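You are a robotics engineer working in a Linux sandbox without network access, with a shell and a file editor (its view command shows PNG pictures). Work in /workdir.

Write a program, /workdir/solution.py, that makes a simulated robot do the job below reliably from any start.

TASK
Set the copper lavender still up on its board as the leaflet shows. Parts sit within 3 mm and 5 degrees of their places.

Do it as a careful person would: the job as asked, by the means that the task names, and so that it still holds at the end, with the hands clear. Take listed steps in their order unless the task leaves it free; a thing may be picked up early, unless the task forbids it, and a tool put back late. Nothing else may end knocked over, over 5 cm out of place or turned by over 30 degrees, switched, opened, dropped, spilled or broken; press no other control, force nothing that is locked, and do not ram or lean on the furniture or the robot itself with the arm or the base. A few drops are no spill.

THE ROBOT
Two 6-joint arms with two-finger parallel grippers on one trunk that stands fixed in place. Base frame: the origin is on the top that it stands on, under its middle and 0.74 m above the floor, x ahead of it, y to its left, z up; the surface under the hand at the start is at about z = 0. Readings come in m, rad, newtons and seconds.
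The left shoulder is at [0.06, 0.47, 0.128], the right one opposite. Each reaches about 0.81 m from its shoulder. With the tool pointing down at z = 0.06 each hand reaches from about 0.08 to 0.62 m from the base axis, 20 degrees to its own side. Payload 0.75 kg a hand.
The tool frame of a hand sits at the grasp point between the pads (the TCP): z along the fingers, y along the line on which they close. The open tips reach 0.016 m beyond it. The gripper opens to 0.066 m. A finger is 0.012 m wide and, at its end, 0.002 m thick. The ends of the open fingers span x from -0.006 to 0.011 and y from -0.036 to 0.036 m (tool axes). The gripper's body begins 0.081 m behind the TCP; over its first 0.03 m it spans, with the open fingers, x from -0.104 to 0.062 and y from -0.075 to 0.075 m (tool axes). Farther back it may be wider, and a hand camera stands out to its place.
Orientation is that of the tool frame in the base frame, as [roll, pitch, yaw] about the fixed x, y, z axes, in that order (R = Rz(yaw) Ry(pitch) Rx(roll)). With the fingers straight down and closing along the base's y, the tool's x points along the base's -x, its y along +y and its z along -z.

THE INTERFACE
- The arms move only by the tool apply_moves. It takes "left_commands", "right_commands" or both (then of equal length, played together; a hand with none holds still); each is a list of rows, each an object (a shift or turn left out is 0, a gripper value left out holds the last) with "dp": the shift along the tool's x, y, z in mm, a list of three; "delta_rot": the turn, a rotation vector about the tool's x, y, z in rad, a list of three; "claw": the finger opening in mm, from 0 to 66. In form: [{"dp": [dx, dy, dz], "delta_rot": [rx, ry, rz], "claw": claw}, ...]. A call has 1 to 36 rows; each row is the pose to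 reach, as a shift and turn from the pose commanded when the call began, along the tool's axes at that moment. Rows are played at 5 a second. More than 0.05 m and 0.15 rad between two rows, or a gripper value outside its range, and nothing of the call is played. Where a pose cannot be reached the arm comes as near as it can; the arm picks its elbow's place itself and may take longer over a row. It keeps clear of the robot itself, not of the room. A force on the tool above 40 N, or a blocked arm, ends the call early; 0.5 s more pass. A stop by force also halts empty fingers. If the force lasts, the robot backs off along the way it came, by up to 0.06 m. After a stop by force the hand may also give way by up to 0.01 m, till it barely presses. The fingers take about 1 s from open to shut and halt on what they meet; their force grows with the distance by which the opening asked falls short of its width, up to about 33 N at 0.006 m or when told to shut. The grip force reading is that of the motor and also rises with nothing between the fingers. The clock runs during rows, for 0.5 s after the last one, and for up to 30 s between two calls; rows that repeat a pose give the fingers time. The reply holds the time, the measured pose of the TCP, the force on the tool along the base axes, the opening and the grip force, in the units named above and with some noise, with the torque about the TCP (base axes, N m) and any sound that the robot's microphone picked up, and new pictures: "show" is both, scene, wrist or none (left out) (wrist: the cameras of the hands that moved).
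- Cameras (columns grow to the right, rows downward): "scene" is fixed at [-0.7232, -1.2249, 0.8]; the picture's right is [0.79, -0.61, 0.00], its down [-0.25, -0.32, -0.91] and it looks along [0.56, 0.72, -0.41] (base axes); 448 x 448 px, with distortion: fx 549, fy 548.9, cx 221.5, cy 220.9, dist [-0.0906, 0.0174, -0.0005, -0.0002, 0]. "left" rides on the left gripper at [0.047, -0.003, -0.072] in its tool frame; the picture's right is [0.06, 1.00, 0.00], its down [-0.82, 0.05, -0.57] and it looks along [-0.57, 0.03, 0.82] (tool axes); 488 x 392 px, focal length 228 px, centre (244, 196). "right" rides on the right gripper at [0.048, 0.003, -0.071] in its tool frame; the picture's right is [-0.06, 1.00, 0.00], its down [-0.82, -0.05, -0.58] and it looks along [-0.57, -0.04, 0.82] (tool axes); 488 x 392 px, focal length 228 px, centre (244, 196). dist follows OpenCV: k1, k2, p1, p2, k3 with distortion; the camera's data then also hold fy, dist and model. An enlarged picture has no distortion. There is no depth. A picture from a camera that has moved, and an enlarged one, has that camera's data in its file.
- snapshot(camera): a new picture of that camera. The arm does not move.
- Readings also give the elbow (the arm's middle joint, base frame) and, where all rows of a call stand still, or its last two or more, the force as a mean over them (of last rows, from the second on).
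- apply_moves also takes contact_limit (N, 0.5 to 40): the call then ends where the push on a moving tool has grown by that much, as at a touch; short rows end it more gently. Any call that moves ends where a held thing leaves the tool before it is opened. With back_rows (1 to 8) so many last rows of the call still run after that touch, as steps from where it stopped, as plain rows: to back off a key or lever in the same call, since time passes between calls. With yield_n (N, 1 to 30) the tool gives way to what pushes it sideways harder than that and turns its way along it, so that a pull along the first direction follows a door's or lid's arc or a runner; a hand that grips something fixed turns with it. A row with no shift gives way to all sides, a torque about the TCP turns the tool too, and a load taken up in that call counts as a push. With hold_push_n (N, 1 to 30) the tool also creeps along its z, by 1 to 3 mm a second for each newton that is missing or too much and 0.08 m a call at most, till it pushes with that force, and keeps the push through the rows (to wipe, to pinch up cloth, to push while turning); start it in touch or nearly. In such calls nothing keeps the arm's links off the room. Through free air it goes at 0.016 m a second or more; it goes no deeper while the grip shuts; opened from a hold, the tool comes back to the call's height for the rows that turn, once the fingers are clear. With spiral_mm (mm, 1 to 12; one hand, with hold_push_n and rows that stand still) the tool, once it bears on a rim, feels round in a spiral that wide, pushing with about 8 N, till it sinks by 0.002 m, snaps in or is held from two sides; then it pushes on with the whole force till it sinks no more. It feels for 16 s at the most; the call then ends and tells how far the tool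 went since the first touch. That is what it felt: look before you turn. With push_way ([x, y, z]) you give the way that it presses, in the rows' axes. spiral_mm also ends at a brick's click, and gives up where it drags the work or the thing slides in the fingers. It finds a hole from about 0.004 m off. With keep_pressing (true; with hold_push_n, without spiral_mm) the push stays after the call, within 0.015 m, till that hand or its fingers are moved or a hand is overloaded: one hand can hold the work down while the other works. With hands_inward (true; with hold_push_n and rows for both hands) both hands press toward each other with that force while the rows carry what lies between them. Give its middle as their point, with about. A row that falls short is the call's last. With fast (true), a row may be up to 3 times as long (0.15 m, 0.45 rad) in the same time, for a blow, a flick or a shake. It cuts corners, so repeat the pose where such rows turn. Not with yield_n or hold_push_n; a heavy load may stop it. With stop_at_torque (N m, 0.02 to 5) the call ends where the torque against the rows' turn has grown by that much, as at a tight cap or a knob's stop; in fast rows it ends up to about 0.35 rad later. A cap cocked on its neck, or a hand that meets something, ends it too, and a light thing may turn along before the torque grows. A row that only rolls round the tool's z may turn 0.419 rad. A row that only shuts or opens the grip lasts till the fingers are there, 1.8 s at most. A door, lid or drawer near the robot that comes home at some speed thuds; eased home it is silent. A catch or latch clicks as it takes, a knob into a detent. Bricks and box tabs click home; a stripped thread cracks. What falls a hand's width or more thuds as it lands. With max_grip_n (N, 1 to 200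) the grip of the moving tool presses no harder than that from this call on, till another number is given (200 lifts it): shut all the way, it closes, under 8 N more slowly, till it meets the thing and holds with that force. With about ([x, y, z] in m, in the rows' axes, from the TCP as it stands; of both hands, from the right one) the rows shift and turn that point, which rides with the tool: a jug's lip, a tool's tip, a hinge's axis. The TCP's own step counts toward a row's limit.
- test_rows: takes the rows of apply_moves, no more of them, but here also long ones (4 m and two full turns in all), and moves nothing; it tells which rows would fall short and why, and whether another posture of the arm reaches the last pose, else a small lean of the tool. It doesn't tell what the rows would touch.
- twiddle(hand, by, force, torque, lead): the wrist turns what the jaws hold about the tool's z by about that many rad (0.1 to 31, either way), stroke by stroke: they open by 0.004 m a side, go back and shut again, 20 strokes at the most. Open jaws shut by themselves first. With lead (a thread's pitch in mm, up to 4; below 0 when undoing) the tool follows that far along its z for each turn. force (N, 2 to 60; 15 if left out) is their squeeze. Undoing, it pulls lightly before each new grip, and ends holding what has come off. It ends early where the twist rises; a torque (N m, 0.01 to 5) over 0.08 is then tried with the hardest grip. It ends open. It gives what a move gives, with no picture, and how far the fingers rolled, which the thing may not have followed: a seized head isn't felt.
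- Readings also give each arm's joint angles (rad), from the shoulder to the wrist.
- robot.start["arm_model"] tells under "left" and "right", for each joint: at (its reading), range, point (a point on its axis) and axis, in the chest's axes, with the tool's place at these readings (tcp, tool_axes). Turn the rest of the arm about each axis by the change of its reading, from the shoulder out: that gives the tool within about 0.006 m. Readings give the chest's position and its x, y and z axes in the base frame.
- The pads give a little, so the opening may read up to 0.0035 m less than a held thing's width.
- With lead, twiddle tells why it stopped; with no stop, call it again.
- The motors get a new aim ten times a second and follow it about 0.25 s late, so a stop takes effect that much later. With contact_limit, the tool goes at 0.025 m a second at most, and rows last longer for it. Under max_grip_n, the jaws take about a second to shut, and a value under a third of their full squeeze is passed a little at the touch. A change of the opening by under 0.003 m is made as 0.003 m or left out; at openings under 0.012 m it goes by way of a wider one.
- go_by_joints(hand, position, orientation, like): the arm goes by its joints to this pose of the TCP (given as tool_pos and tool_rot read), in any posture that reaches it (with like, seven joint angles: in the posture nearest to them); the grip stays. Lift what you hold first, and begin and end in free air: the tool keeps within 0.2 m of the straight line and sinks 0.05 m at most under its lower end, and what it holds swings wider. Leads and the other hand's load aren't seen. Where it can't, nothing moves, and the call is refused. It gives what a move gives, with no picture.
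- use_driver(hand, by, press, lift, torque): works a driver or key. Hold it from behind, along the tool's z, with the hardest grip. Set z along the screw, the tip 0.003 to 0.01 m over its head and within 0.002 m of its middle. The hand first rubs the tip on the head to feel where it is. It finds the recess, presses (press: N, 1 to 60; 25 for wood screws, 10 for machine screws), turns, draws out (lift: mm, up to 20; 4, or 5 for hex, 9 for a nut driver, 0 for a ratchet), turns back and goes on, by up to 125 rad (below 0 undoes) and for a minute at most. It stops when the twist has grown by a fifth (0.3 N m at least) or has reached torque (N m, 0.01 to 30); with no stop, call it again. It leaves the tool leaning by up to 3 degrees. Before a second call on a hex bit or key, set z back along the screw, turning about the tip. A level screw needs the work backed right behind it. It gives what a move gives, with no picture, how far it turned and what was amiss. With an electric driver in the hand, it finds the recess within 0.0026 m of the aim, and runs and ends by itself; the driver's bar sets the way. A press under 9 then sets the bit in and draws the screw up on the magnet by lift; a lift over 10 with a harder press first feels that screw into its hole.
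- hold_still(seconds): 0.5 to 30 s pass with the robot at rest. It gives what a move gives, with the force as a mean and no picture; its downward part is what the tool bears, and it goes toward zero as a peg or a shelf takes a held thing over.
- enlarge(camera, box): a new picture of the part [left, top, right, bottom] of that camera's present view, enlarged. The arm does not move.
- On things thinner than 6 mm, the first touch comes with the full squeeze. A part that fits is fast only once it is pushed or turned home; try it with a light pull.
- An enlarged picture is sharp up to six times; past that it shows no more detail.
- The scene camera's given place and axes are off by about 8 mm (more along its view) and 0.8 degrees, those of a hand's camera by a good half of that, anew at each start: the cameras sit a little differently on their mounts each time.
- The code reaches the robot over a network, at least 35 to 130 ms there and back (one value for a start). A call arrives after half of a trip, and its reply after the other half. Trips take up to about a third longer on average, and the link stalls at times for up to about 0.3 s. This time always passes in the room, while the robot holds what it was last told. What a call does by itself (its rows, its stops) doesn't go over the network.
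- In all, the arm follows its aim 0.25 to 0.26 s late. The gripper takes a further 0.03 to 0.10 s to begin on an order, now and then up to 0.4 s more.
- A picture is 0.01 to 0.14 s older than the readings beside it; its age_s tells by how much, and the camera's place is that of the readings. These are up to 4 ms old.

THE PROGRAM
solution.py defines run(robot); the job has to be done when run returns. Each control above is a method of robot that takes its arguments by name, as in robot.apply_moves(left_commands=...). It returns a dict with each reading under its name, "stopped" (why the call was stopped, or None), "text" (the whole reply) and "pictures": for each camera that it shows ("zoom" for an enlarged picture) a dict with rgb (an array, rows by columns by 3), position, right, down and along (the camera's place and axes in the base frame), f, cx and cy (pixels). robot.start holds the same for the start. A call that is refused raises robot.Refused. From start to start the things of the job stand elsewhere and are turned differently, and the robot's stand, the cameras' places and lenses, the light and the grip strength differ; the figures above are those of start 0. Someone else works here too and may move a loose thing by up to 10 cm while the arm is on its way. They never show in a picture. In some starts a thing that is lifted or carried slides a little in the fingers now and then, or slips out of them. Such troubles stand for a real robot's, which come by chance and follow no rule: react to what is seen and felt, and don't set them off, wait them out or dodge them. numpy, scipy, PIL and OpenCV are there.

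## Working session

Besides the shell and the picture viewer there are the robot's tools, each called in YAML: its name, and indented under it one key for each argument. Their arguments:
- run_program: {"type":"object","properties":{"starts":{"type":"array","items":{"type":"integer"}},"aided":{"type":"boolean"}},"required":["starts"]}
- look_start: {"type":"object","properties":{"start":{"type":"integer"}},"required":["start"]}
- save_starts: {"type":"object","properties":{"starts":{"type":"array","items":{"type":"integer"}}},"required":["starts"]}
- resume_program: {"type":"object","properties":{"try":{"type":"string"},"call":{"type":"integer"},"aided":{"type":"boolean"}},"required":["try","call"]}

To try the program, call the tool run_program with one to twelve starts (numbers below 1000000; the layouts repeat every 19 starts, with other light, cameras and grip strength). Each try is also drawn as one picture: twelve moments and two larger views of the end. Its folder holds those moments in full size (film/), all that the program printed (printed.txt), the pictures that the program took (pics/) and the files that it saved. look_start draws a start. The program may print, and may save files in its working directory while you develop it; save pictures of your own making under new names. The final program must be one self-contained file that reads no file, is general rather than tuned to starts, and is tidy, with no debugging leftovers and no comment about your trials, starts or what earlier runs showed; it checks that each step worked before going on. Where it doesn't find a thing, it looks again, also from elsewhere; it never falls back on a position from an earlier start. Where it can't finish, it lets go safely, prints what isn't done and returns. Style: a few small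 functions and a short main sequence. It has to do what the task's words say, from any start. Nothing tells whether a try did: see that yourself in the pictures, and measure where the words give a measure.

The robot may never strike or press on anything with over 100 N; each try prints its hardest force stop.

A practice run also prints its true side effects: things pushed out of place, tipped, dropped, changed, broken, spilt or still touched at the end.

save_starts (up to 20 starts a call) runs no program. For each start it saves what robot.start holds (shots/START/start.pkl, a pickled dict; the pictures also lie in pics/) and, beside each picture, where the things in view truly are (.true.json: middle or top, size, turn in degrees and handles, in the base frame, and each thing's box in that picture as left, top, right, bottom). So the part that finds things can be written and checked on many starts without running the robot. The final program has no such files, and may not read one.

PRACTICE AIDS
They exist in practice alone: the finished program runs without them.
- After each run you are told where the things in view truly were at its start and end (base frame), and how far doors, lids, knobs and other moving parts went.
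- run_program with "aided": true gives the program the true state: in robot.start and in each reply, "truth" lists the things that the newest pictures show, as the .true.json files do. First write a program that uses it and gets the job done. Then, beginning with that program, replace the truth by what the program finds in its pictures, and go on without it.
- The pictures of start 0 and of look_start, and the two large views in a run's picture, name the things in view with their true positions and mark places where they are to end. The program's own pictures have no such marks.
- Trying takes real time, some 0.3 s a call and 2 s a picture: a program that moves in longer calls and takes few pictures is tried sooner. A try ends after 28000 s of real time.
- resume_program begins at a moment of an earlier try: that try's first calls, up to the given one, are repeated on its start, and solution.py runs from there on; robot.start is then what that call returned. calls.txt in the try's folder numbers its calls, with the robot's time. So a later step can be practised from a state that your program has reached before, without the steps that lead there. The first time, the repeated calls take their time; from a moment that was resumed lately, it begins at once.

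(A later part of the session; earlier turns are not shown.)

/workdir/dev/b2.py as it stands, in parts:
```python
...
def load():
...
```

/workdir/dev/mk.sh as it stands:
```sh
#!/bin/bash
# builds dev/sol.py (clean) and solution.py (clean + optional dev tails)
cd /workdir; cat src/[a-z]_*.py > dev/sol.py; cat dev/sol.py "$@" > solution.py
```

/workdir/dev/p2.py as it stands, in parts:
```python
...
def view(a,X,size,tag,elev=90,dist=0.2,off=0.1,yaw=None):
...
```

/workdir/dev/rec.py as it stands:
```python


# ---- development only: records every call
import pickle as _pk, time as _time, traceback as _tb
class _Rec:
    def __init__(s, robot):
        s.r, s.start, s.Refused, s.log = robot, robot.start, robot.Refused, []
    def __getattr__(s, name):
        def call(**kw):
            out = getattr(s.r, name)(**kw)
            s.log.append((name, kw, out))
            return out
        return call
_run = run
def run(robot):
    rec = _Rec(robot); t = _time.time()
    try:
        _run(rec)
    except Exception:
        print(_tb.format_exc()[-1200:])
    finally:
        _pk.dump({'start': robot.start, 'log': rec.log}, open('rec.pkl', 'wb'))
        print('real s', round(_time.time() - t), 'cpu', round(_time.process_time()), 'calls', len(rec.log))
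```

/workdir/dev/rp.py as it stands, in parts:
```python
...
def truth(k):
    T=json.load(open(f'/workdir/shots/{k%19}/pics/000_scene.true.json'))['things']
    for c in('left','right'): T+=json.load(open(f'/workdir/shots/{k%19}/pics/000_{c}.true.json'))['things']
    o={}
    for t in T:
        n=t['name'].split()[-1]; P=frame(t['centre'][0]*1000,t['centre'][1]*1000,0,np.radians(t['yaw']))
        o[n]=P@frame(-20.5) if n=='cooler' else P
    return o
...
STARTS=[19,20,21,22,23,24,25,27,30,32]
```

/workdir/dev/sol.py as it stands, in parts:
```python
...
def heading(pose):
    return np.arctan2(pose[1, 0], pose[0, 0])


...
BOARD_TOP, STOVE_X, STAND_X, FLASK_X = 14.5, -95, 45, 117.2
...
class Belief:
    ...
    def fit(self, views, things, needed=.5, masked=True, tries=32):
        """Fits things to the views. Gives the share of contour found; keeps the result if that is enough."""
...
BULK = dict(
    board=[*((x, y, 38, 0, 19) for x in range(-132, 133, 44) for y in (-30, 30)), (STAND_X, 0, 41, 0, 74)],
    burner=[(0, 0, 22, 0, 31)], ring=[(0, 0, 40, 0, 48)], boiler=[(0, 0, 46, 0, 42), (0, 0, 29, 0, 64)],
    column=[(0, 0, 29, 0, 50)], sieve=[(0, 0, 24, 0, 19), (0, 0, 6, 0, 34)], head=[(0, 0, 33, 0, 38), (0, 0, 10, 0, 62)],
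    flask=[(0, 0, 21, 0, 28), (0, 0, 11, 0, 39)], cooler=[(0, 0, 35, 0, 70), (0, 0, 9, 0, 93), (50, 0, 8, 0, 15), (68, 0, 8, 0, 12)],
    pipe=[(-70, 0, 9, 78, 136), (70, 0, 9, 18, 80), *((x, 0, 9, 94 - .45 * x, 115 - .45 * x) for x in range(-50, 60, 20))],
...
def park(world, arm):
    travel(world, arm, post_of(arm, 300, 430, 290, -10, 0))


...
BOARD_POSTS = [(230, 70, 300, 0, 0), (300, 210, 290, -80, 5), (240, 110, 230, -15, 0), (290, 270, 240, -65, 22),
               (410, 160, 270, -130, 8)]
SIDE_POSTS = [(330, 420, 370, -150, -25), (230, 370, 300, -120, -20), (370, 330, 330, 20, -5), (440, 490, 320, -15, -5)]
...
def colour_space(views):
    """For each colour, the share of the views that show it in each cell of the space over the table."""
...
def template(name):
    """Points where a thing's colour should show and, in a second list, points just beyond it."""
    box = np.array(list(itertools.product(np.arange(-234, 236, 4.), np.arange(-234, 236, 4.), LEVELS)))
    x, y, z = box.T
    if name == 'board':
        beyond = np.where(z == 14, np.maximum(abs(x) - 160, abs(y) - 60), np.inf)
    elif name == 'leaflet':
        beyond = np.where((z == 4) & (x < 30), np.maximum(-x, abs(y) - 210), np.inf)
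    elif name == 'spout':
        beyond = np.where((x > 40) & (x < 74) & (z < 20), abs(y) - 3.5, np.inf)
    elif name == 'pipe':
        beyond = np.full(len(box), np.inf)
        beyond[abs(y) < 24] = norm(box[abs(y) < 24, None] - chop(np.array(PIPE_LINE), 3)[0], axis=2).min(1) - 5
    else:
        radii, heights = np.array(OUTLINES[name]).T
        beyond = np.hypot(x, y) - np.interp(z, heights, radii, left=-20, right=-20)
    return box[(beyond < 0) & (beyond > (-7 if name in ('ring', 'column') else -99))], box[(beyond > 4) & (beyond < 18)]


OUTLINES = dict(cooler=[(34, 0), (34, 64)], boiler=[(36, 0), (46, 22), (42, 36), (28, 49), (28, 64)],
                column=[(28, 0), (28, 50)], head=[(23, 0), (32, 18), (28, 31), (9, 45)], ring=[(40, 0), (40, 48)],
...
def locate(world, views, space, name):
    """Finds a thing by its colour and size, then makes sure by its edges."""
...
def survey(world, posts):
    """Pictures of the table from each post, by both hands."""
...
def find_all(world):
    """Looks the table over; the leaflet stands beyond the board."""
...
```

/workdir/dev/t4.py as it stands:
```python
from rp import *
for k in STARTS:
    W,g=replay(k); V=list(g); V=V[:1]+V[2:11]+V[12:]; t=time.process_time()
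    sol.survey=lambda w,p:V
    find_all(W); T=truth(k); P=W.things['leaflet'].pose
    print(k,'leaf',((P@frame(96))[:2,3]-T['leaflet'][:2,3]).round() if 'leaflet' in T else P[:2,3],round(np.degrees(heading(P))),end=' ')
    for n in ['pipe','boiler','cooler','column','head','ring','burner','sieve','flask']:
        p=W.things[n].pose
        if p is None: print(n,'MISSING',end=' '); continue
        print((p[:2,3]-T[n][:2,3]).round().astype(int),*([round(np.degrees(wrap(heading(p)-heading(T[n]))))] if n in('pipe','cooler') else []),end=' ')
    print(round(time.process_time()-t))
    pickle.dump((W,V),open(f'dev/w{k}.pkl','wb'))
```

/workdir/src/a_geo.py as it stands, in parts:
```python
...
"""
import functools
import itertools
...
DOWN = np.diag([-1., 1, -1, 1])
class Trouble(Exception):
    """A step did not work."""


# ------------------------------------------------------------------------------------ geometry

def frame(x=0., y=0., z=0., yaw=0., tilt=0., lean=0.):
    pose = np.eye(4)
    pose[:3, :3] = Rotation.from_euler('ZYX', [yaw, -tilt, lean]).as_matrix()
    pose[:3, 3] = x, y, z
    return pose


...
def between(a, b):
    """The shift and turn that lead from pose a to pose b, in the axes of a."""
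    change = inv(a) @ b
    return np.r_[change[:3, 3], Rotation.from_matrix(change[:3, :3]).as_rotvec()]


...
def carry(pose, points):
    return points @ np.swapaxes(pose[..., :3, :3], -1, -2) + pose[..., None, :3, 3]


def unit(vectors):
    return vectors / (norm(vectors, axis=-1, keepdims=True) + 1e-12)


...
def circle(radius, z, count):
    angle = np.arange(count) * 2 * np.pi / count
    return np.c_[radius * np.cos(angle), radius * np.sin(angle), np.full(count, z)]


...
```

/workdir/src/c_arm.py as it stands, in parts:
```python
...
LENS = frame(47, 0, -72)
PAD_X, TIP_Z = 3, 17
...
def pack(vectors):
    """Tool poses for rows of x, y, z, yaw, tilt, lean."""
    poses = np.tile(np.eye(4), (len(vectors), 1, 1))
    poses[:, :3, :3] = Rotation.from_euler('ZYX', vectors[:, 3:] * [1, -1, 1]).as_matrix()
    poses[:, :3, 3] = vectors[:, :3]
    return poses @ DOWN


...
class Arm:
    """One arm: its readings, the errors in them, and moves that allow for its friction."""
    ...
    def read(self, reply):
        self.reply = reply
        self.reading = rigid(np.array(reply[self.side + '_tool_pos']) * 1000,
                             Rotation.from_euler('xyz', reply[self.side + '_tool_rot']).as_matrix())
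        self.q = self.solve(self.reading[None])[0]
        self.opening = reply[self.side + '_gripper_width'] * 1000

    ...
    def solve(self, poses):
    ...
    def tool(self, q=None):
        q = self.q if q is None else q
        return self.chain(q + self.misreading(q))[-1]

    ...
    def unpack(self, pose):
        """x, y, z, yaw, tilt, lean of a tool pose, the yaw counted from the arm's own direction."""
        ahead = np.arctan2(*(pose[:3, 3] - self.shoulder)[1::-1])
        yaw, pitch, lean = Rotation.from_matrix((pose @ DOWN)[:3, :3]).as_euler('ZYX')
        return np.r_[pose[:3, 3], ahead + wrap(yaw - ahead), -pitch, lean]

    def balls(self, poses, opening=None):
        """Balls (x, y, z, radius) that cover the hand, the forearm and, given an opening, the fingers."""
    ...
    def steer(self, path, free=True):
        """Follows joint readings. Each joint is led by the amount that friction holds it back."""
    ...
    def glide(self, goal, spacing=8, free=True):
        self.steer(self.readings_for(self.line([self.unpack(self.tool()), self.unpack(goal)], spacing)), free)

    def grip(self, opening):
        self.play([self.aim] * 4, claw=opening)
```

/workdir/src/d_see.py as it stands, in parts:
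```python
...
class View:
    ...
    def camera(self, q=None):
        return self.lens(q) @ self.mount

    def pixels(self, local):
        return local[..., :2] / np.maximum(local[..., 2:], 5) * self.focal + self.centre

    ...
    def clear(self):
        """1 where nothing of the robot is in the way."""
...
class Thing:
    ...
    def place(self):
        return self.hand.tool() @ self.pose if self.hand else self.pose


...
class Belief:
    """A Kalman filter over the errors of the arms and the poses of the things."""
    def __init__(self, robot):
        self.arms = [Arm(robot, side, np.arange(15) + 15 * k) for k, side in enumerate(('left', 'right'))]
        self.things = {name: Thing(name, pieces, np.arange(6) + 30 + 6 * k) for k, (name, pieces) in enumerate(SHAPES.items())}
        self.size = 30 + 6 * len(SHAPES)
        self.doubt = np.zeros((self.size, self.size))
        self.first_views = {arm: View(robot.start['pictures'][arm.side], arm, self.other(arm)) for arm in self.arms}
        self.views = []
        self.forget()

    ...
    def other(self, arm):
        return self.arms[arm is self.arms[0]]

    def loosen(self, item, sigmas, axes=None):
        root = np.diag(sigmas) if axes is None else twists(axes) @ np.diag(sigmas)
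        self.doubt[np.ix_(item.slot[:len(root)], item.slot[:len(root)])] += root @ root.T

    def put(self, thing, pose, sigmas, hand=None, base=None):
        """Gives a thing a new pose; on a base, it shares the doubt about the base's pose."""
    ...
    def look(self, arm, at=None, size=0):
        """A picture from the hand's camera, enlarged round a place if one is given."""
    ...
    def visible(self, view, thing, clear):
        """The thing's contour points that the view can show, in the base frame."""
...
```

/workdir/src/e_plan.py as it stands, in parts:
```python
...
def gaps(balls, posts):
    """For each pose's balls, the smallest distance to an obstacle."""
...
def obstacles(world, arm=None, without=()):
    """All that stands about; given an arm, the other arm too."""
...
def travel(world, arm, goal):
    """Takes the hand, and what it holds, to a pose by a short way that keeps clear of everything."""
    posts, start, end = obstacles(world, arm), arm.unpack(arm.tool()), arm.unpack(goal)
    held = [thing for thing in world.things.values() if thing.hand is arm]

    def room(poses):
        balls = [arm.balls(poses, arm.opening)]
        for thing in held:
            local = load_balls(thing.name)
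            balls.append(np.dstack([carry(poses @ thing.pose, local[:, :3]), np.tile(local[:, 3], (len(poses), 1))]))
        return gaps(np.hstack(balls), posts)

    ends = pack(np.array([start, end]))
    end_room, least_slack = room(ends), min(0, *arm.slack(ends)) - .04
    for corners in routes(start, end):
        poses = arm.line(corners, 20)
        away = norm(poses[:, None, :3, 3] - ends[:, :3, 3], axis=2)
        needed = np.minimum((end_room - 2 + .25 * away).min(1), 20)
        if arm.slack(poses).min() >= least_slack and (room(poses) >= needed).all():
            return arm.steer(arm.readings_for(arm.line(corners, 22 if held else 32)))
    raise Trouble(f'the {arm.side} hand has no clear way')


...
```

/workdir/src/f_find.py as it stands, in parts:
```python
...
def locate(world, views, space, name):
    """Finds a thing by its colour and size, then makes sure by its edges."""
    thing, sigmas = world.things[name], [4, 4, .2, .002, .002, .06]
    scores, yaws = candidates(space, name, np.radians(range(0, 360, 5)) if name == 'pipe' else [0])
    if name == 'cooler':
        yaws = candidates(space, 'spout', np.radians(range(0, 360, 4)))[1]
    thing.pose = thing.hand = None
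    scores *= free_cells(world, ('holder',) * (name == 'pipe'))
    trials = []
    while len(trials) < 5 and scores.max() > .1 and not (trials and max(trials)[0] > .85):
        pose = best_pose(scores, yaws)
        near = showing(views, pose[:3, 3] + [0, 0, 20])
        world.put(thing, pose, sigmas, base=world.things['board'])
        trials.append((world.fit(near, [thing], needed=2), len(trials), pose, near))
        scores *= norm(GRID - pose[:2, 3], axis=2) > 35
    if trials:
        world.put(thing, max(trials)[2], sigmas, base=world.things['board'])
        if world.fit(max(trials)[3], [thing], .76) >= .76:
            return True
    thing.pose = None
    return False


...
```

View /workdir/view/a.png

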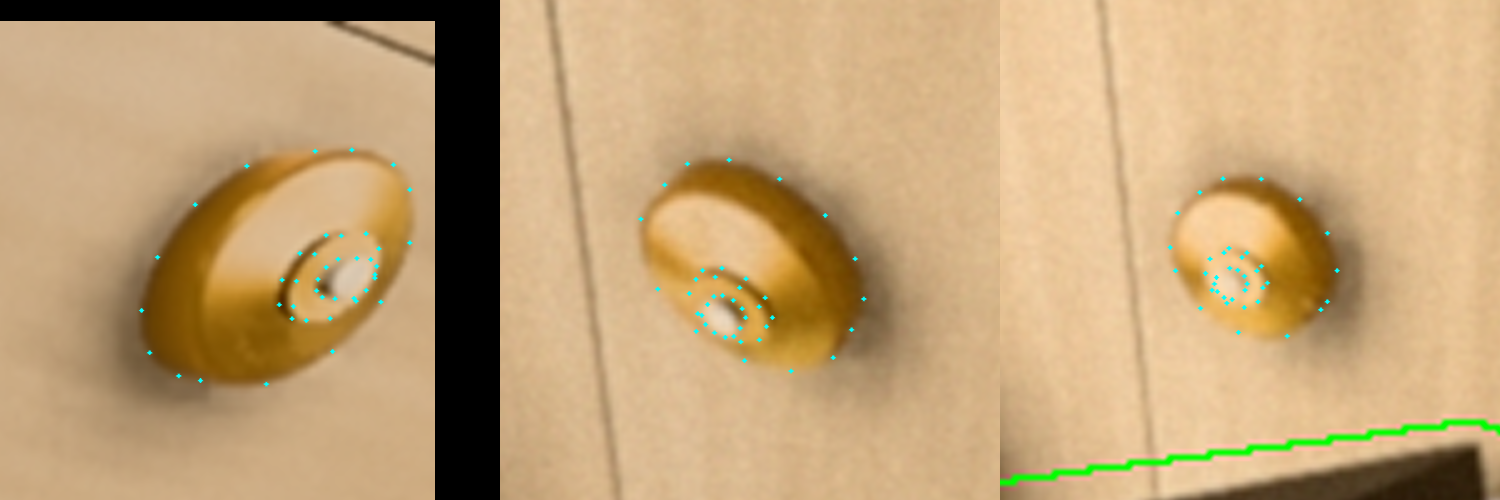

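```bash
cd /workdir && python3 - <<'E'
s=open('src/f_find.py').read()
s=s.replace("[4, 4, .2, .002, .002, .06]\n","[5, 5, .2, .002, .002, .07]\n")
s=s.replace("world.fit(near, [thing], needed=2), len","world.fit(near, [thing], needed=2, tries=120), len")
s=s.replace("world.fit(max(trials)[3], [thing], .76) >= .76","world.fit(max(trials)[3], [thing], .76, tries=120) >= .76")
open('src/f_find.py','w').write(s)
E
cat > src/g_grasp.py <<'E'


# ------------------------------------------------------------------------------ choosing poses
# tips: how high over the part's foot the finger tips hold it; width: what lies between them;
# base and seat: what it goes on, and where; depth: how far it sinks in there.

Part = collections.namedtuple('Part', 'tips width base seat depth')
PARTS = dict(
    burner=Part(6, 44, 'board', frame(STOVE_X, 0, BOARD_TOP), 3),
    ring=Part(33, 3, 'board', frame(STOVE_X, 0, BOARD_TOP), 4),
    boiler=Part(51.5, 56.6, 'ring', frame(z=39.6), 8.4),
    column=Part(35, 57, 'boiler', frame(z=56.1), 7.9),
    sieve=Part(22, 11.8, 'column', frame(z=10.1), 40),
    head=Part(48, 17.6, 'column', frame(z=42.5), 7.5),
    flask=Part(8, 42, 'board', frame(FLASK_X, 0, BOARD_TOP), 5),
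    cooler=Part(79, 17.6, 'board', frame(STAND_X, 0, 62.8), 11),
    pipe=Part(95, 12, 'cooler', None, 11))
KEYED = ('cooler', 'pipe')
PAD = frame(PAD_X, 0, TIP_Z - 4)


def raised(pose, height):
    return frame(z=height) @ pose


def seat_of(world, name):
    """Where a part belongs, going by what it rests on."""
    if name != 'pipe':
        return world.things[PARTS[name].base].pose @ PARTS[name].seat
    high, low = (world.things[end].pose @ [0, 0, z, 1] for end, z in (('head', 62), ('cooler', 92.5)))
    return frame(*(high + low)[:3] / 2 - [0, 0, 59], np.arctan2(*(low - high)[1::-1]))


def grasps(name):
    """Tool poses in the part's frame. Each row is one way to hold it, turned round its axis."""
    tilts = np.radians(range(-20, 51, 5))
    holds = [frame(0, aside, PARTS[name].tips + 4 * np.cos(tilt) + 5 * abs(np.sin(tilt)), tilt=tilt) @ DOWN @ inv(PAD)
             for tilt in tilts for aside in ((-38.5, 38.5) if name == 'ring' else (0,))]
    turns = np.array([frame(yaw=yaw) for yaw in np.radians(range(0, 360, 180 if name == 'pipe' else 10))])
    return turns @ np.array(holds)[:, None]


def trouble_at(world, arm, tools, opening, rise, without):
    """How awkward tool poses and the way up from them are: large where they can't be had."""
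    posts, flat, cost = obstacles(world, without=without), tools.reshape(-1, 4, 4), 0
    for height in (0, rise):
        poses = raised(flat, height)
        slack, gap = arm.slack(poses), gaps(arm.balls(poses, opening), posts[posts[:, 4] > 20])
        cost += (np.maximum(.2 - slack, 0) / .1) ** 2 + (np.maximum(22 - gap, 0) / 8) ** 2 + 100 * ((slack < 0) | (gap < 3))
        cost += .02 * arm.solve(poses)[:, 5] ** 2
    return cost.reshape(tools.shape[:2])


def plan_move(world, name, goal, arms):
    """The best hand and grasp to bring a part to a goal: cost, arm, grasp, turn of the part there."""
    part, ways, plans = PARTS[name], grasps(name), []
    slant = (np.arccos(-ways[..., 2, 2]) / .5) ** 2
    for arm in arms:
        fetch = trouble_at(world, arm, world.things[name].pose @ ways, min(part.width + 24, 66), 50, [name])
        leave = trouble_at(world, arm, goal @ ways, part.width + 10, part.depth + 45, [name, part.base] if name == 'sieve' else [name])
        costs = fetch + slant + (leave if name in KEYED else leave.min(1, keepdims=True))
        way, first = np.unravel_index(costs.argmin(), costs.shape)
        last = first if name in KEYED else leave[way].argmin()
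        plans.append((costs.min(), arm, ways[way, first], ways[way, last] @ inv(ways[way, first])))
    return min(plans, key=lambda plan: plan[0])


def lookouts(world, arm, target, radius, avoid=()):
    """Tool poses from which the hand's camera sees a rim of this radius, the best first."""
    bearing, rise, far = np.array(list(itertools.product(np.radians(range(0, 360, 12)), np.radians([20, 30, 40, 52]), (220, 280, 350)))).T
    way = np.c_[np.cos(bearing) * np.cos(rise), np.sin(bearing) * np.cos(rise), -np.sin(rise)]
    eyes = target - way * far[:, None]
    poses = pack(np.c_[eyes, bearing, .96 - rise, 0 * rise]) @ inv(LENS)
    usable = arm.slack(poses) > .03
    poses, eyes, way, rise, far = (column[usable] for column in (poses, eyes, way, rise, far))
    posts = obstacles(world, arm)
    cost = (np.maximum(60 - gaps(arm.balls(poses, 66), posts), 0) / 12) ** 4 + far / 200 + (rise / .6) ** 2
    for aside in (-radius, 0, radius):
        ends = target + aside * unit(np.cross(way, [0, 0, 1]))
        rays = ends[:, None] + unit(eyes - ends)[:, None] * np.arange(radius + 25, 220, 14)[:, None]
        cost += 2 * (gaps(np.dstack([rays, 0 * rays[..., 0]]), posts) < 4)
    for eye in avoid:
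        cost += 4 * (way @ unit(target - eye)) ** 2
    return poses[np.argsort(cost)[:6]]


def look_out(world, arm, target, radius, avoid=()):
    """Takes a free hand to where its camera sees the target, across the given lines of sight."""
    for pose in lookouts(world, arm, target, radius, avoid):
        with contextlib.suppress(NoWay):
            return travel(world, arm, pose)
    raise Trouble(f'the {arm.side} camera has no clear view')
E
python3 - <<'E'
s=open('/workdir/src/a_geo.py').read()
s=s.replace("import functools","import collections\nimport contextlib\nimport functools")
s=s.replace('''    """A step did not work."""
''','''    """A step did not work."""


class NoWay(Trouble):
    """No path keeps clear of everything."""
''')
open('/workdir/src/a_geo.py','w').write(s)
s=open('/workdir/src/e_plan.py').read()
s=s.replace("raise Trouble(f'the {arm.side} hand has no clear way')","raise NoWay(f'the {arm.side} hand has no clear way')")
open('/workdir/src/e_plan.py','w').write(s)
E
bash dev/mk.sh
cat > dev/t6.py <<'E'
# planner on the true layouts
from rp import *
B=dict()
W,V=pickle.load(open('dev/w19.pkl','rb'))
import sys
for k in STARTS:
    W,V=pickle.load(open(f'dev/w{k}.pkl','rb')); T=truth(k); t=time.process_time()
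    if W.things['burner'].pose is None: W.things['burner'].pose=T['burner']
    print(k,end=' ')
    for n in PARTS:
        goal=seat_of(W,n); c,arm,g,turn=plan_move(W,n,goal,W.arms)
        a=arm.unpack(W.things[n].pose@g); b=arm.unpack(goal@turn@g)
        print(f'{n[:4]} {c:.1f}{arm.side[0]} t{np.degrees(a[4]):.0f} {np.degrees(a[3]):.0f}>{np.degrees(b[3]):.0f}',end=' | ')
        W.things[n].pose=goal@turn
    print(round(time.process_time()-t))
E
OMP_NUM_THREADS=1 python3 dev/t4.py; OMP_NUM_THREADS=1 python3 dev/t6.py
```

```text
19 leaf [ 7. -8.] -2 [ 1 -5] -1 [ 9 -4] [0 1] -2 [10  0] [ 9 -5] [7 1] [7 1] [ 6 -4] [5 1] 7
20 leaf [7. 3.] 2 [10  1] 1 [8 0] [10  0] 0 [6 0] [8 6] [7 3] [5 2] [9 2] [10 -2] 7
21 leaf [-4.  2.] 4 [-4 -1] 0 [-5  0] [-5  0] 0 [-7  0] [-8  2] [-6  0] [-4 -2] [-6  2] [-2  1] 7
22 leaf [ 9. -4.] -4 [ 5 -4] 0 [ 6 -4] [ 3 -5] 0 [ 6 -3] [ 3 -3] [ 2 -4] [ 3 -3] [ 6 -4] [ 4 -2] 7
23 leaf [ 4. 14.] -2 [2 9] 2 [2 2] [0 8] 0 [-5  5] [-2  5] [-5  4] [-2  2] [-2  4] [2 0] 8
24 leaf [ 615. -100.] 2 [8 0] 0 [6 2] [ 1 -4] 1 [0 2] [-1  5] [2 0] [-1  1] [-1  0] [ 0 -5] 7
25 leaf [-2.  4.] 2 [ 1 -1] 0 [-1 -6] [-1 -1] 0 [0 0] [-2 -1] [-4  0] [-6 -2] [-4  0] [0 0] 7
27 leaf [ 8. -4.] 2 [6 0] 0 [10  0] [5 3] -1 [8 1] [ 7 -3] [10  0] [10 -3] [10 -3] [9 0] 8
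30 leaf [605. -55.] 2 [-2  0] 0 [-2  2] [-3 -1] 0 [-1  3] [-3  3] [-3  3] [-2  2] [-1  0] [-1  1] 7
32 leaf [3. 2.] 2 [ 1 -4] 0 [ 4 -1] [-1 -1] -1 [1 1] [0 2] [0 4] [3 2] [3 0] [ 1 -3] 7
19 burn nanl t0 -150>-61 | ring nanl t0 -150>-71 | boil nanl t-0 -150>-61 | colu nanl t0 -150>-61 | siev nanl t-0 -150>-61 | head nanl t0 -150>-211 | flas nanl t-0 -150>-101 | cool nanl t0 -107>-241 | pipe 0.4r t15 96>89 | 1
20 burn nanl t-0 -150>-40 | ring nanl t-0 -150>-50 | boil nanl t-0 -150>-40 | colu nanl t-0 -150>-40 | siev nanl t-0 -150>-40 | head nanl t0 -150>-40 | flas nanl t-0 -150>90 | cool nanl t-0 -110>120 | pipe 141.8r t50 116>90 | 1
21 burn nanl t-0 -150>-60 | ring nanl t-0 -150>-70 | boil nanl t0 -150>-60 | colu nanl t0 -150>-60 | siev nanl t-0 -150>-60 | head nanl t0 -150>-60 | flas nanl t0 -150>-100 | cool nanl t-0 -186>-240 | pipe 0.8r t25 75>90 | 2
22 burn nanl t0 -150>-40 | ring nanl t0 -150>-50 | boil nanl t0 -150>-40 | colu nanl t0 -150>-40 | siev nanl t-0 -150>-40 | head nanl t-0 -150>-40 | flas nanl t-0 -150>90 | cool nanl t-0 51>120 | pipe 140.0r t50 74>90 | 1
23 burn nanl t-0 -150>-49 | ring nanl t-0 -150>-49 | boil nanl t-0 -150>-49 | colu nanl t0 -150>-49 | siev nanl t-0 -150>-49 | head nanl t-0 -150>-49 | flas nanl t-0 -150>-89 | cool nanl t-0 -59>121 | pipe 6.9r t50 58>91 | 1
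24 burn nanl t-0 -150>-50 | ring nanl t0 -150>-60 | boil nanl t0 -150>-170 | colu nanl t-0 -150>-200 | siev nanl t-0 -150>-50 | head nanl t0 -150>-220 | flas nanl t-0 -150>-90 | cool nanl t-0 -252>-240 | pipe 1.2r t30 73>90 | 1
25 burn nanl t-0 -150>-60 | ring nanl t-0 -150>-70 | boil nanl t-0 -150>-60 | colu nanl t0 -150>-60 | siev nanl t-0 -150>-60 | head nanl t0 -150>80 | flas nanl t0 -150>-110 | cool nanl t-0 -85>-240 | pipe 0.4r t15 83>90 | 1
27 burn nanl t-0 -150>-61 | ring nanl t0 -150>-61 | boil nanl t-0 -150>-61 | colu nanl t-0 -150>9 | siev nanl t-0 -150>89 | head nanl t0 -150>29 | flas nanl t-0 -150>-91 | cool nanl t0 28>-241 | pipe 0.7r t20 91>89 | 1
30 burn nanl t-0 -150>90 | ring nanl t0 -150>-90 | boil nanl t0 -150>100 | colu nanl t0 -150>-60 | siev nanl t-0 -150>-60 | head nanl t0 -150>-60 | flas nanl t-0 -150>90 | cool nanl t-0 23>-240 | pipe 0.6r t-15 -62>-90 | 1
32 burn nanl t0 -150>-50 | ring nanl t-0 -150>-50 | boil nanl t0 -150>-50 | colu nanl t0 -150>-50 | siev nanl t-0 -150>-50 | head nanl t-0 -150>-50 | flas nanl t0 -150>-90 | cool nanl t-0 -50>120 | pipe 3.2r t50 90>90 | 1/workdir/dev/sol.py:923: RuntimeWarning: invalid value encountered in arccos
  slant = (np.arccos(-ways[..., 2, 2]) / .5) ** 2
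```

```bash
cd /workdir && sed -i 's|slant = (np.arccos(-ways\[..., 2, 2\]) / .5) \*\* 2|slant = 8 * (1 + ways[..., 2, 2])|' src/g_grasp.py && bash dev/mk.sh && OMP_NUM_THREADS=1 python3 dev/t6.py; cat > dev/t7.py <<'E'
from rp import *
for k in (20,22,23):
    W,V=pickle.load(open(f'dev/w{k}.pkl','rb'))
    for n in list(PARTS)[:-1]: W.things[n].pose=seat_of(W,n)
    goal=seat_of(W,'pipe'); ways=grasps('pipe'); print(k,goal[:3,3],W.things['pipe'].pose[:3,3],np.degrees(heading(W.things['pipe'].pose)))
    for arm in W.arms:
        for P in (W.things['pipe'].pose,goal):
            print(arm.side,trouble_at(W,arm,P@ways,36,50,['pipe']).T.round().astype(int).tolist())
E
python3 dev/t7.py
```

```text
19 burn 0.0l t0 -70>-61 | ring 3.2l t-0 -60>-61 | boil 0.0l t-0 -40>-61 | colu 0.0l t0 -30>-61 | siev 0.1l t10 -60>-61 | head 0.0l t5 -20>-61 | flas 0.0r t5 70>89 | cool 0.0r t-0 153>19 | pipe 0.4r t15 96>89 | 1
20 burn 0.0l t0 -50>-40 | ring 3.2l t-0 -50>-50 | boil 0.0l t0 -20>-40 | colu 0.0l t0 0>-40 | siev 0.0l t0 -30>-40 | head 0.5l t20 0>-40 | flas 0.0r t5 70>90 | cool 0.3l t-10 -40>-170 | pipe 141.6r t50 116>90 | 1
21 burn 0.0l t0 -80>-60 | ring 3.2l t0 -50>-60 | boil 0.0l t0 -80>-60 | colu 0.0l t-0 -30>-60 | siev 0.0l t0 -60>-60 | head 0.0l t0 -0>-60 | flas 0.0r t5 80>90 | cool 0.1r t-0 44>-10 | pipe 0.8r t25 75>90 | 2
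22 burn 0.0l t-0 20>-40 | ring 3.2l t-0 -40>-50 | boil 0.4l t15 -40>-40 | colu 0.0l t-0 0>-40 | siev 0.0l t0 -40>-40 | head 0.0l t0 -10>-40 | flas 0.0r t5 70>90 | cool 0.3l t15 -79>-10 | pipe 139.8r t50 74>90 | 1
23 burn 0.0l t0 -60>-49 | ring 3.2l t0 10>-39 | boil 0.0l t-0 -70>-49 | colu 0.0l t-0 -0>-49 | siev 0.0l t0 -20>-49 | head 0.0l t0 -10>-49 | flas 0.0r t5 70>91 | cool 2.1l t35 21>-159 | pipe 6.7r t50 58>91 | 1
24 burn 0.0l t0 -40>-50 | ring 3.2l t0 -80>-50 | boil 0.5l t20 -40>-50 | colu 0.1l t10 -40>-50 | siev 0.3l t15 -20>-50 | head 0.5l t15 -20>-50 | flas 0.1r t5 70>90 | cool 0.0r t-0 38>50 | pipe 1.2r t30 73>90 | 1
25 burn 0.0l t0 -80>-60 | ring 3.2l t-0 -40>-60 | boil 0.0l t0 -80>-60 | colu 0.0l t-0 -50>-60 | siev 0.0l t0 -30>-60 | head 0.0l t5 -40>-60 | flas 0.0r t5 80>90 | cool 0.2r t-0 125>-30 | pipe 0.4r t15 83>90 | 1
27 burn 0.0l t0 -20>-61 | ring 3.2l t0 -50>-51 | boil 0.0l t0 -40>-61 | colu 0.0l t5 -70>-61 | siev 0.1l t5 -20>-61 | head 1.1r t30 60>59 | flas 0.1r t5 30>89 | cool 0.1r t0 18>109 | pipe 0.7r t20 91>89 | 1
30 burn 0.5l t20 -50>-60 | ring 3.2l t0 -60>-90 | boil 0.1r t10 70>60 | colu 0.5l t20 -20>-60 | siev 0.5r t20 40>60 | head 0.7l t25 -40>-60 | flas 0.1r t5 10>90 | cool 0.1r t0 3>100 | pipe 0.6r t-15 -62>-90 | 1
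32 burn 0.0l t-0 -80>-50 | ring 3.2l t0 10>-40 | boil 0.6l t20 -40>-50 | colu 0.0l t-0 -40>-50 | siev 0.0l t0 -70>-50 | head 0.0l t0 -40>-50 | flas 0.2r t10 60>90 | cool 0.7r t-20 30>200 | pipe 3.0r t50 90>90 | 1
20 [377.52 126.45 126.  ] [ 409.45 -244.42   -0.03] -63.7756748066082
left [[273, 273, 273, 273, 273, 273, 273, 273, 273, 273, 273, 273, 273, 273, 273], [273, 273, 273, 273, 273, 273, 273, 273, 273, 273, 273, 273, 273, 275, 289]]
left [[258, 242, 137, 116, 3, 0, 0, 0, 0, 0, 0, 0, 0, 0, 0], [0, 0, 0, 0, 2, 110, 137, 140, 250, 273, 273, 274, 278, 285, 291]]
right [[0, 0, 0, 0, 0, 0, 0, 0, 0, 0, 0, 0, 0, 0, 0], [0, 0, 0, 0, 0, 0, 0, 0, 0, 0, 0, 0, 0, 0, 0]]
right [[273, 273, 273, 273, 273, 273, 273, 273, 273, 273, 273, 273, 276, 286, 298], [273, 273, 273, 273, 273, 273, 273, 273, 273, 273, 273, 273, 273, 260, 139]]
22 [374.69 121.44 126.  ] [ 467.85 -127.17    0.05] -106.34600350209202
left [[273, 273, 273, 273, 273, 273, 273, 273, 273, 275, 279, 286, 298, 313, 332], [274, 273, 273, 273, 273, 273, 273, 273, 273, 273, 273, 273, 273, 273, 273]]
left [[273, 243, 137, 120, 4, 0, 0, 0, 0, 0, 0, 0, 0, 0, 0], [0, 0, 0, 0, 2, 112, 137, 141, 254, 273, 273, 274, 278, 284, 291]]
right [[0, 0, 0, 0, 0, 105, 139, 260, 273, 273, 273, 273, 273, 273, 274], [273, 273, 242, 109, 1, 0, 0, 0, 0, 0, 0, 0, 0, 0, 0]]
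right [[273, 273, 273, 273, 273, 273, 273, 273, 273, 273, 273, 273, 277, 287, 300], [273, 273, 273, 273, 273, 273, 273, 273, 273, 273, 273, 273, 273, 245, 137]]
23 [321.64 129.49 126.  ] [ 448.64 -164.73    0.14] -122.64085449720234
left [[273, 273, 273, 273, 273, 275, 278, 282, 289, 299, 311, 324, 340, 357, 373], [292, 284, 279, 276, 274, 273, 273, 273, 273, 273, 273, 273, 273, 273, 273]]
left [[122, 109, 3, 0, 0, 0, 0, 0, 0, 0, 0, 0, 0, 0, 0], [0, 0, 0, 0, 0, 1, 3, 108, 120, 243, 254, 268, 287, 304, 312]]
right [[2, 4, 6, 7, 209, 210, 210, 210, 223, 248, 273, 273, 273, 281, 294], [139, 104, 0, 0, 0, 0, 0, 0, 0, 0, 0, 0, 0, 1, 1]]
right [[273, 273, 273, 273, 273, 273, 273, 273, 273, 273, 273, 273, 280, 295, 309], [273, 273, 273, 273, 273, 273, 273, 273, 273, 273, 273, 273, 243, 119, 1]]
```

```bash
cd /workdir && python3 - <<'E'
s=open('src/g_grasp.py').read()
a=s.index('    tilts = np.radians(range(-20, 51, 5))'); b=s.index('def trouble_at')
s=s[:a]+'''    if name == 'pipe':
        holds = [frame(z=PARTS[name].tips, tilt=tilt) @ frame(z=-4) for tilt in np.radians(range(-20, 76, 5))]
    else:
        holds = [frame(0, aside, PARTS[name].tips + 4 * np.cos(tilt) + 5 * abs(np.sin(tilt)), tilt=tilt)
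                 for tilt in np.radians(range(-20, 46, 5)) for aside in ((-38.5, 38.5) if name == 'ring' else (0,))]
    turns = np.array([frame(yaw=yaw) for yaw in np.radians(range(0, 360, 180 if name == 'pipe' else 10))])
    return turns @ np.array(holds)[:, None] @ DOWN @ inv(PAD)


'''+s[b:]
s=s.replace("pipe=Part(95,","pipe=Part(105.4,")
s=s.replace("[name, part.base] if name == 'sieve' else [name])","[name, *part.inside])")
s=s.replace("'tips width base seat depth')","'tips width base seat depth inside', defaults=[()])")
s=s.replace("frame(STOVE_X, 0, BOARD_TOP), 4),","frame(STOVE_X, 0, BOARD_TOP), 4, ['burner']),").replace("frame(z=10.1), 40),","frame(z=10.1), 40, ['column', 'boiler']),")
open('src/g_grasp.py','w').write(s)
E
cat > src/h_hand.py <<'E'


# ------------------------------------------------------------------------------------ handling

SLIDE = [2, .5, 2, .02, .05, .03]
SETTLE = [1, 1, 1, .015, .015, .03]


def middle(thing):
    return thing.place()[:3, 3] + [0, 0, max(high for *_, high in BULK[thing.name]) / 2]


def misfit(name, pose, goal):
    """How far a part is from a goal: sideways, upward, and by its tilt or (if it matters) turn."""
    error = between(goal, pose @ frame(yaw=0 if name in KEYED else heading(inv(pose) @ goal)))
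    return norm(error[:2]), error[2], norm(error[3:])


def reach(arm, goal, point=PAD, within=.4):
    """Moves the tool straight to a goal, and corrects until a point that rides on it is there."""
    for _ in range(4):
        error = between(arm.tool() @ point, goal @ point)
        if norm(error * [1, 1, 1, 40, 40, 40]) < within:
            break
        arm.glide(goal)


def unload(world, arm):
    """A change of load bends the arm a little differently."""
    world.loosen(arm, [0, .001, .001, .001, .002, .001])


def search(world, thing):
    """Looks for a part near where it was last seen, then all over the table."""
    last, thing.pose, thing.hand = thing.place(), None, None
    if last is not None:
        arm, views = world.arms[int(last[1, 3] < 0)], []
        park(world, world.other(arm))
        for _ in range(3):
            look_out(world, arm, np.r_[last[:2, 3], 20], 0, [view.camera()[:3, 3] for view in views])
            views.append(world.look(arm))
        if locate(world, views, colour_space(views), thing.name):
            return
    views = survey(world, BOARD_POSTS + SIDE_POSTS)
    if not locate(world, views, colour_space(views), thing.name):
        raise Trouble(f'the {thing.name} was not found')


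def pick(world, thing, arm, grasp):
    """Closes in on a part by sight, grips it and lifts it clear."""
    part, opening = PARTS[thing.name], min(PARTS[thing.name].width + 24, 66)
    park(world, world.other(arm))
    arm.grip(opening)
    travel(world, arm, raised(thing.pose @ grasp, 50))
    world.loosen(thing, [3, 3, 0, 0, 0, .05])
    for height in (18, 0, 0):
        if world.fit([world.look(arm)], [thing], .65, tries=100) < .65:
            arm.glide(raised(arm.tool(), 50))
            raise Missing(f'the {thing.name} is not where it was')
        reach(arm, raised(thing.pose @ grasp, height), within=.6 + height / 9)
    arm.grip(0)
    if not -4.5 < arm.opening - part.width < 2:
        let_go(world, arm, opening, 50)
        raise Missing(f'the fingers did not close on the {thing.name}')
    world.put(thing, inv(grasp), [0] * 6, arm)
    unload(world, arm)
    arm.glide(raised(arm.tool(), 30), free=False)


def let_go(world, arm, opening, rise):
    """Stops pressing, opens the fingers and draws them straight up."""
    arm.steer([arm.q], free=False)
    for thing in world.things.values():
        if thing.hand is arm:
            world.put(thing, thing.place(), SETTLE)
    arm.grip(opening)
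    unload(world, arm)
    arm.glide(raised(arm.tool(), rise), free=False)


def watch(world, thing, arm, goal):
    """Measures a part and what it goes on, by the hand's own camera and by the other one."""
    ends = [goal @ frame(x, 0, z) for x, z in ((-70, 89), (70, 29))] if thing.name == 'pipe' else [goal]
    size = 70 if thing.name == 'pipe' else 130
    views = [world.look(arm)] + [world.look(world.other(arm), end[:3, 3] + [0, 0, size / 6], size) for end in ends]
    standing = [world.things[name] for name in ('board', *world.done)]
    world.fit(views, standing, .5)
    if thing.hand:
        world.loosen(thing, SLIDE, inv(thing.pose) @ PAD)
    if world.fit(views, [thing], .6, tries=100) < .6:
        raise Missing(f'the {thing.name} is not where it should be')


def place(world, thing, goal_of):
    """Brings the held part over its seat, lines it up by sight and lowers it in."""
    arm, part = thing.hand, PARTS[thing.name]

    def tool_for(height):
        goal = goal_of()
        turn = 0 if thing.name in KEYED else heading(inv(goal) @ thing.place())
        return raised(goal @ frame(yaw=turn), height) @ inv(thing.pose)

    travel(world, arm, raised(goal_of() @ inv(thing.pose), part.depth + 35))
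    look_out(world, world.other(arm), goal_of()[:3, 3] + [0, 0, part.depth + 60 * (thing.name == 'pipe')], 25,
             [(arm.tool() @ LENS)[:3, 3]])
    watch(world, thing, arm, raised(goal_of(), part.depth + 10))
    for _ in range(3):
        reach(arm, tool_for(part.depth + 10), thing.pose, 1)
        reach(arm, tool_for(part.depth + 4), thing.pose)
        watch(world, thing, arm, raised(goal_of(), part.depth))
        reach(arm, tool_for(part.depth + 3), thing.pose)
        arm.glide(tool_for(-2), 2, free=False)
        watch(world, thing, arm, raised(goal_of(), part.depth))
        aside, above, turn = misfit(thing.name, thing.place(), goal_of())
        if aside < 2 and above < 1.5 and turn < .05:
            return let_go(world, arm, part.width + 12, part.depth + 35)
    raise Trouble(f'the {thing.name} does not go into its seat')


def check_seated(world, thing, arm):
    goal = seat_of(world, thing.name)
    watch(world, thing, arm, raised(goal, PARTS[thing.name].depth))
    aside, above, turn = misfit(thing.name, thing.pose, goal)
    if aside > 2.2 or abs(above) > 1.5 or turn > .06:
        raise Trouble(f'the {thing.name} is not seated')
    level = frame(*thing.pose[:2, 3], goal[2, 3], heading(thing.pose))
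    world.put(thing, level, [.2, .2, .2, .002, .002, .01], base=world.things['board'])


def fit_part(world, name):
    thing = world.things[name]
    for _ in range(4):
        try:
            if thing.pose is None:
                search(world, thing)
            cost, arm, grasp, turn = plan_move(world, name, seat_of(world, name), world.arms)
            pick(world, thing, arm, grasp)
            place(world, thing, lambda: seat_of(world, name) @ turn)
            return check_seated(world, thing, arm)
        except Missing as trouble:
            print(trouble)
            search(world, thing)
    raise Trouble(f'the {name} could not be fitted')


def run(robot):
    world = Belief(robot)
    find_all(world)
    for name in PARTS:
        fit_part(world, name)
        world.done.append(name)
    for arm in world.arms:
        park(world, arm)
E
python3 - <<'E'
s=open('/workdir/src/a_geo.py').read()
s=s.replace('''class NoWay(Trouble):''','''class Missing(Trouble):
    """A part is not where it was believed to be."""


class NoWay(Trouble):''')
open('/workdir/src/a_geo.py','w').write(s)
s=open('/workdir/src/d_see.py').read()
s=s.replace("        self.views = []\n","        self.done = []\n")
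s=s.replace("return self.hand.tool() @ self.pose if self.hand else self.pose","return self.hand.tool() @ self.pose if self.hand else self.pose")
open('/workdir/src/d_see.py','w').write(s)
E
cat > dev/log.py <<'E'


# ---- development only: log and overlays
import os as _os, pickle as _pk2
np.set_printoptions(precision=2, suppress=True, linewidth=200)
_os.makedirs('ov', exist_ok=True)
_logf = open('log.txt', 'w', buffering=1)
_S = dict(n=0, world=None, quiet=False, rec=None)
def _L(*a):
    print(len(_S['rec'].log) if _S['rec'] else '', *a, file=_logf)
def _overlay(W, v):
    m = v.clear; im = v.rgb[:, :, ::-1].copy(); im[(m > 0) & (cv2.erode(m, np.ones((3, 3))) == 0)] = (0, 255, 0)
    sc = 1.5; im = cv2.resize(im, None, fx=sc, fy=sc, interpolation=cv2.INTER_CUBIC)
    for t in W.things.values():
        if t.pose is None or not t.pieces: continue
        for u in (v.pixels(carry(inv(v.camera()), W.visible(v, t, m)[:, :3])) + .5) * sc - .5:
            if abs(u).max() < 5000: cv2.circle(im, (int(u[0] * 16), int(u[1] * 16)), 16, (255, 255, 0), -1, cv2.LINE_AA, 4)
    return im
_fit = Belief.fit
def _fit2(self, views, things, needed=.5, **k):
    _S['world'] = self
    before = [t.place().copy() for t in things]; rel = [t.pose.copy() for t in things]
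    s = _fit(self, views, things, needed, **k)
    if not _S['quiet'] and needed < 2:
        t = things[-1]; d = between(rel[-1], t.pose)
        _L('  fit', ','.join(t.name for t in things), round(s, 2), 'at', t.place()[:3, 3], 'd', d[:3], np.degrees(d[3:]).round(1))
        if things[0].name != 'board':
            _S['n'] += 1
            cv2.imwrite(f"ov/{len(_S['rec'].log):03d}_{t.name}.jpg", np.hstack([cv2.resize(_overlay(self, v), (732, 588)) for v in views]))
    return s
Belief.fit = _fit2
_misfit = misfit
def misfit(name, pose, goal):
    r = _misfit(name, pose, goal); _L('  misfit', name, np.array([r[0], r[1], np.degrees(r[2])]), (pose - goal)[:2, 3]); return r
_reach = reach
def reach(arm, goal, point=PAD, *a, **k):
    n = len(_S['rec'].log); _reach(arm, goal, point, *a, **k); e = between(goal @ point, arm.tool() @ point)
    _L('  reach', len(_S['rec'].log) - n, (arm.tool() @ point - goal @ point)[:3, 3], np.degrees(e[3:]))
def _wrap(name):
    f = globals()[name]
    def g(*a, **k):
        q = _S['quiet']
        if name == 'find_all': _S['quiet'] = True
        if not q: _L(name, *[getattr(x, 'name', getattr(x, 'side', x if isinstance(x, str) else '')) for x in a])
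        try: r = f(*a, **k)
        except Trouble as e:
            _L('  !!', name, repr(e)); raise
        finally: _S['quiet'] = q
        if name == 'plan_move': _L('  plan', round(r[0], 1), r[1].side, 'tilt', round(np.degrees(np.arccos(np.clip(-r[2][2, 2], -1, 1)))))
        if name == 'look_out': _L('  post', a[1].unpack(a[1].tool()) * [1, 1, 1, 57.3, 57.3, 57.3])
        if name == 'pick': _L('  width', round(a[2].opening, 1))
        if name == 'find_all':
            for t in a[0].things.values(): _L('  ', t.name, None if t.pose is None else (t.pose[:3, 3], round(np.degrees(heading(t.pose)))))
        return r
    globals()[name] = g
for _n in ('find_all', 'search', 'plan_move', 'pick', 'place', 'look_out', 'let_go', 'check_seated'): _wrap(_n)
_play = Arm.play
def _play2(self, *a, **k):
    try: _play(self, *a, **k)
    except Trouble: _L('  STOP', self.reply['text'][:400]); raise
Arm.play = _play2
E
python3 - <<'E'
s=open('/workdir/dev/rec.py').read()
s=s.replace("rec = _Rec(robot); t","rec = _Rec(robot); _S['rec'] = rec; t")
open('/workdir/dev/rec.py','w').write(s)
E
bash dev/mk.sh dev/log.py dev/rec.py; OMP_NUM_THREADS=1 python3 dev/t6.py | cut -c1-20,170-
```

```text
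19 burn 0.0l t0 -70> 0.0r t-0 153>19 | pipe 0.4r t15 96>89 | 1
20 burn 0.0l t0 -50> t-10 -40>-170 | pipe 4.9r t65 117>90 | 1
21 burn 0.0l t0 -80>1r t-0 44>-10 | pipe 0.8r t25 75>90 | 1
22 burn 0.0l t-0 20>.3l t15 -79>-10 | pipe 7.5r t60 74>90 | 1
23 burn 0.0l t0 -60>1l t35 21>-159 | pipe 108.3r t50 58>91 | 1
24 burn 0.0l t0 -40>l 0.0r t-0 38>50 | pipe 1.2r t30 73>90 | 1
25 burn 0.0l t0 -80>0.2r t-0 125>-30 | pipe 0.4r t15 83>90 | 1
27 burn 0.0l t0 -20>r t0 18>109 | pipe 0.8r t-20 -89>-91 | 1
30 burn 0.5l t20 -50.1r t0 3>100 | pipe 0.7r t20 118>90 | 1
32 burn 0.0l t-0 -80 0.7r t-20 30>200 | pipe 3.0r t50 90>90 | 1
```

run_program:
  starts: [0]

```text
start 0: the program ran to its end; ended at 251 s after 159 calls; force stops 0; side effects: ls boiler is still touched; picture: runs/010_start0/film.png
truly, at the start (base frame, m): spirit burner middle [0.15, 0.131, 0.016], turned -56.0 degrees; iron stove ring middle [0.139, 0.24, 0.024], turned 81.0 degrees; copper boiler middle [0.385, 0.163, 0.032], turned -178.0 degrees; copper column middle [0.221, 0.362, 0.025], turned -93.0 degrees; lavender sieve middle [0.386, -0.001, 0.017], turned -153.0 degrees; copper onion head middle [0.438, 0.325, 0.031], turned -102.0 degrees; blue glass flask middle [0.144, -0.172, 0.02], turned -168.0 degrees; copper cooler middle [0.036, -0.297, 0.046], turned 45.0 degrees; swan neck pipe middle [0.422, -0.245, 0.077], turned -83.0 degrees; pipe holder middle [0.422, -0.245, 0.045], turned -83.0 degrees; leaflet middle [0.599, 0.025, 0.133], turned -89.0 degrees
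truly, at the end (base frame, m): spirit burner middle [0.27, 0.044, 0.03], turned -47.0 degrees; iron stove ring middle [0.27, 0.045, 0.038], turned 80.0 degrees; copper boiler middle [0.27, 0.045, 0.085], turned 162.0 degrees; copper column middle [0.221, 0.362, 0.025], turned -93.0 degrees; lavender sieve middle [0.386, -0.001, 0.017], turned -153.0 degrees; copper onion head middle [0.438, 0.325, 0.031], turned -102.0 degrees; blue glass flask middle [0.144, -0.172, 0.02], turned -168.0 degrees; copper cooler middle [0.036, -0.297, 0.046], turned 45.0 degrees; swan neck pipe middle [0.422, -0.245, 0.077], turned -83.0 degrees; leaflet middle [0.599, 0.025, 0.133], turned -89.0 degrees; pipe holder middle [0.422, -0.245, 0.045], turned -83.0 degrees
 lambda: seat_of(world, name) @ turn)
    ~~~~~^^^^^^^^^^^^^^^^^^^^^^^^^^^^^^^^^^^^^^^^^^^^^^^^^^^
  File "solution.py", line 1162, in g
    try: r = f(*a, **k)
             ~^^^^^^^^^
  File "solution.py", line 1080, in place
    return let_go(world, arm, part.width + 12, part.depth + 35)
  File "solution.py", line 1162, in g
    try: r = f(*a, **k)
             ~^^^^^^^^^
  File "solution.py", line 1040, in let_go
    arm.grip(opening)
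    ~~~~~~~~^^^^^^^^^
  File "solution.py", line 368, in grip
    self.play([self.aim] * 4, claw=opening)
    ~~~~~~~~~^^^^^^^^^^^^^^^^^^^^^^^^^^^^^^
  File "solution.py", line 1176, in _play2
    try: _play(self, *a, **k)
         ~~~~~^^^^^^^^^^^^^^^
  File "solution.py", line 335, in play
    self.read(self.robot.apply_moves(**{self.side + '_commands': commands}))
              ~~~~~~~~~~~~~~~~~~~~~~^^^^^^^^^^^^^^^^^^^^^^^^^^^^^^^^^^^^^^^
  File "solution.py", line 1188, in call
    out = getattr(s.r, name)(**kw)
           ~~~~~~~~~~~~^^
Refused: 68.6 is not a number from 0 to 66

real s 196 cpu 15 calls 158
```

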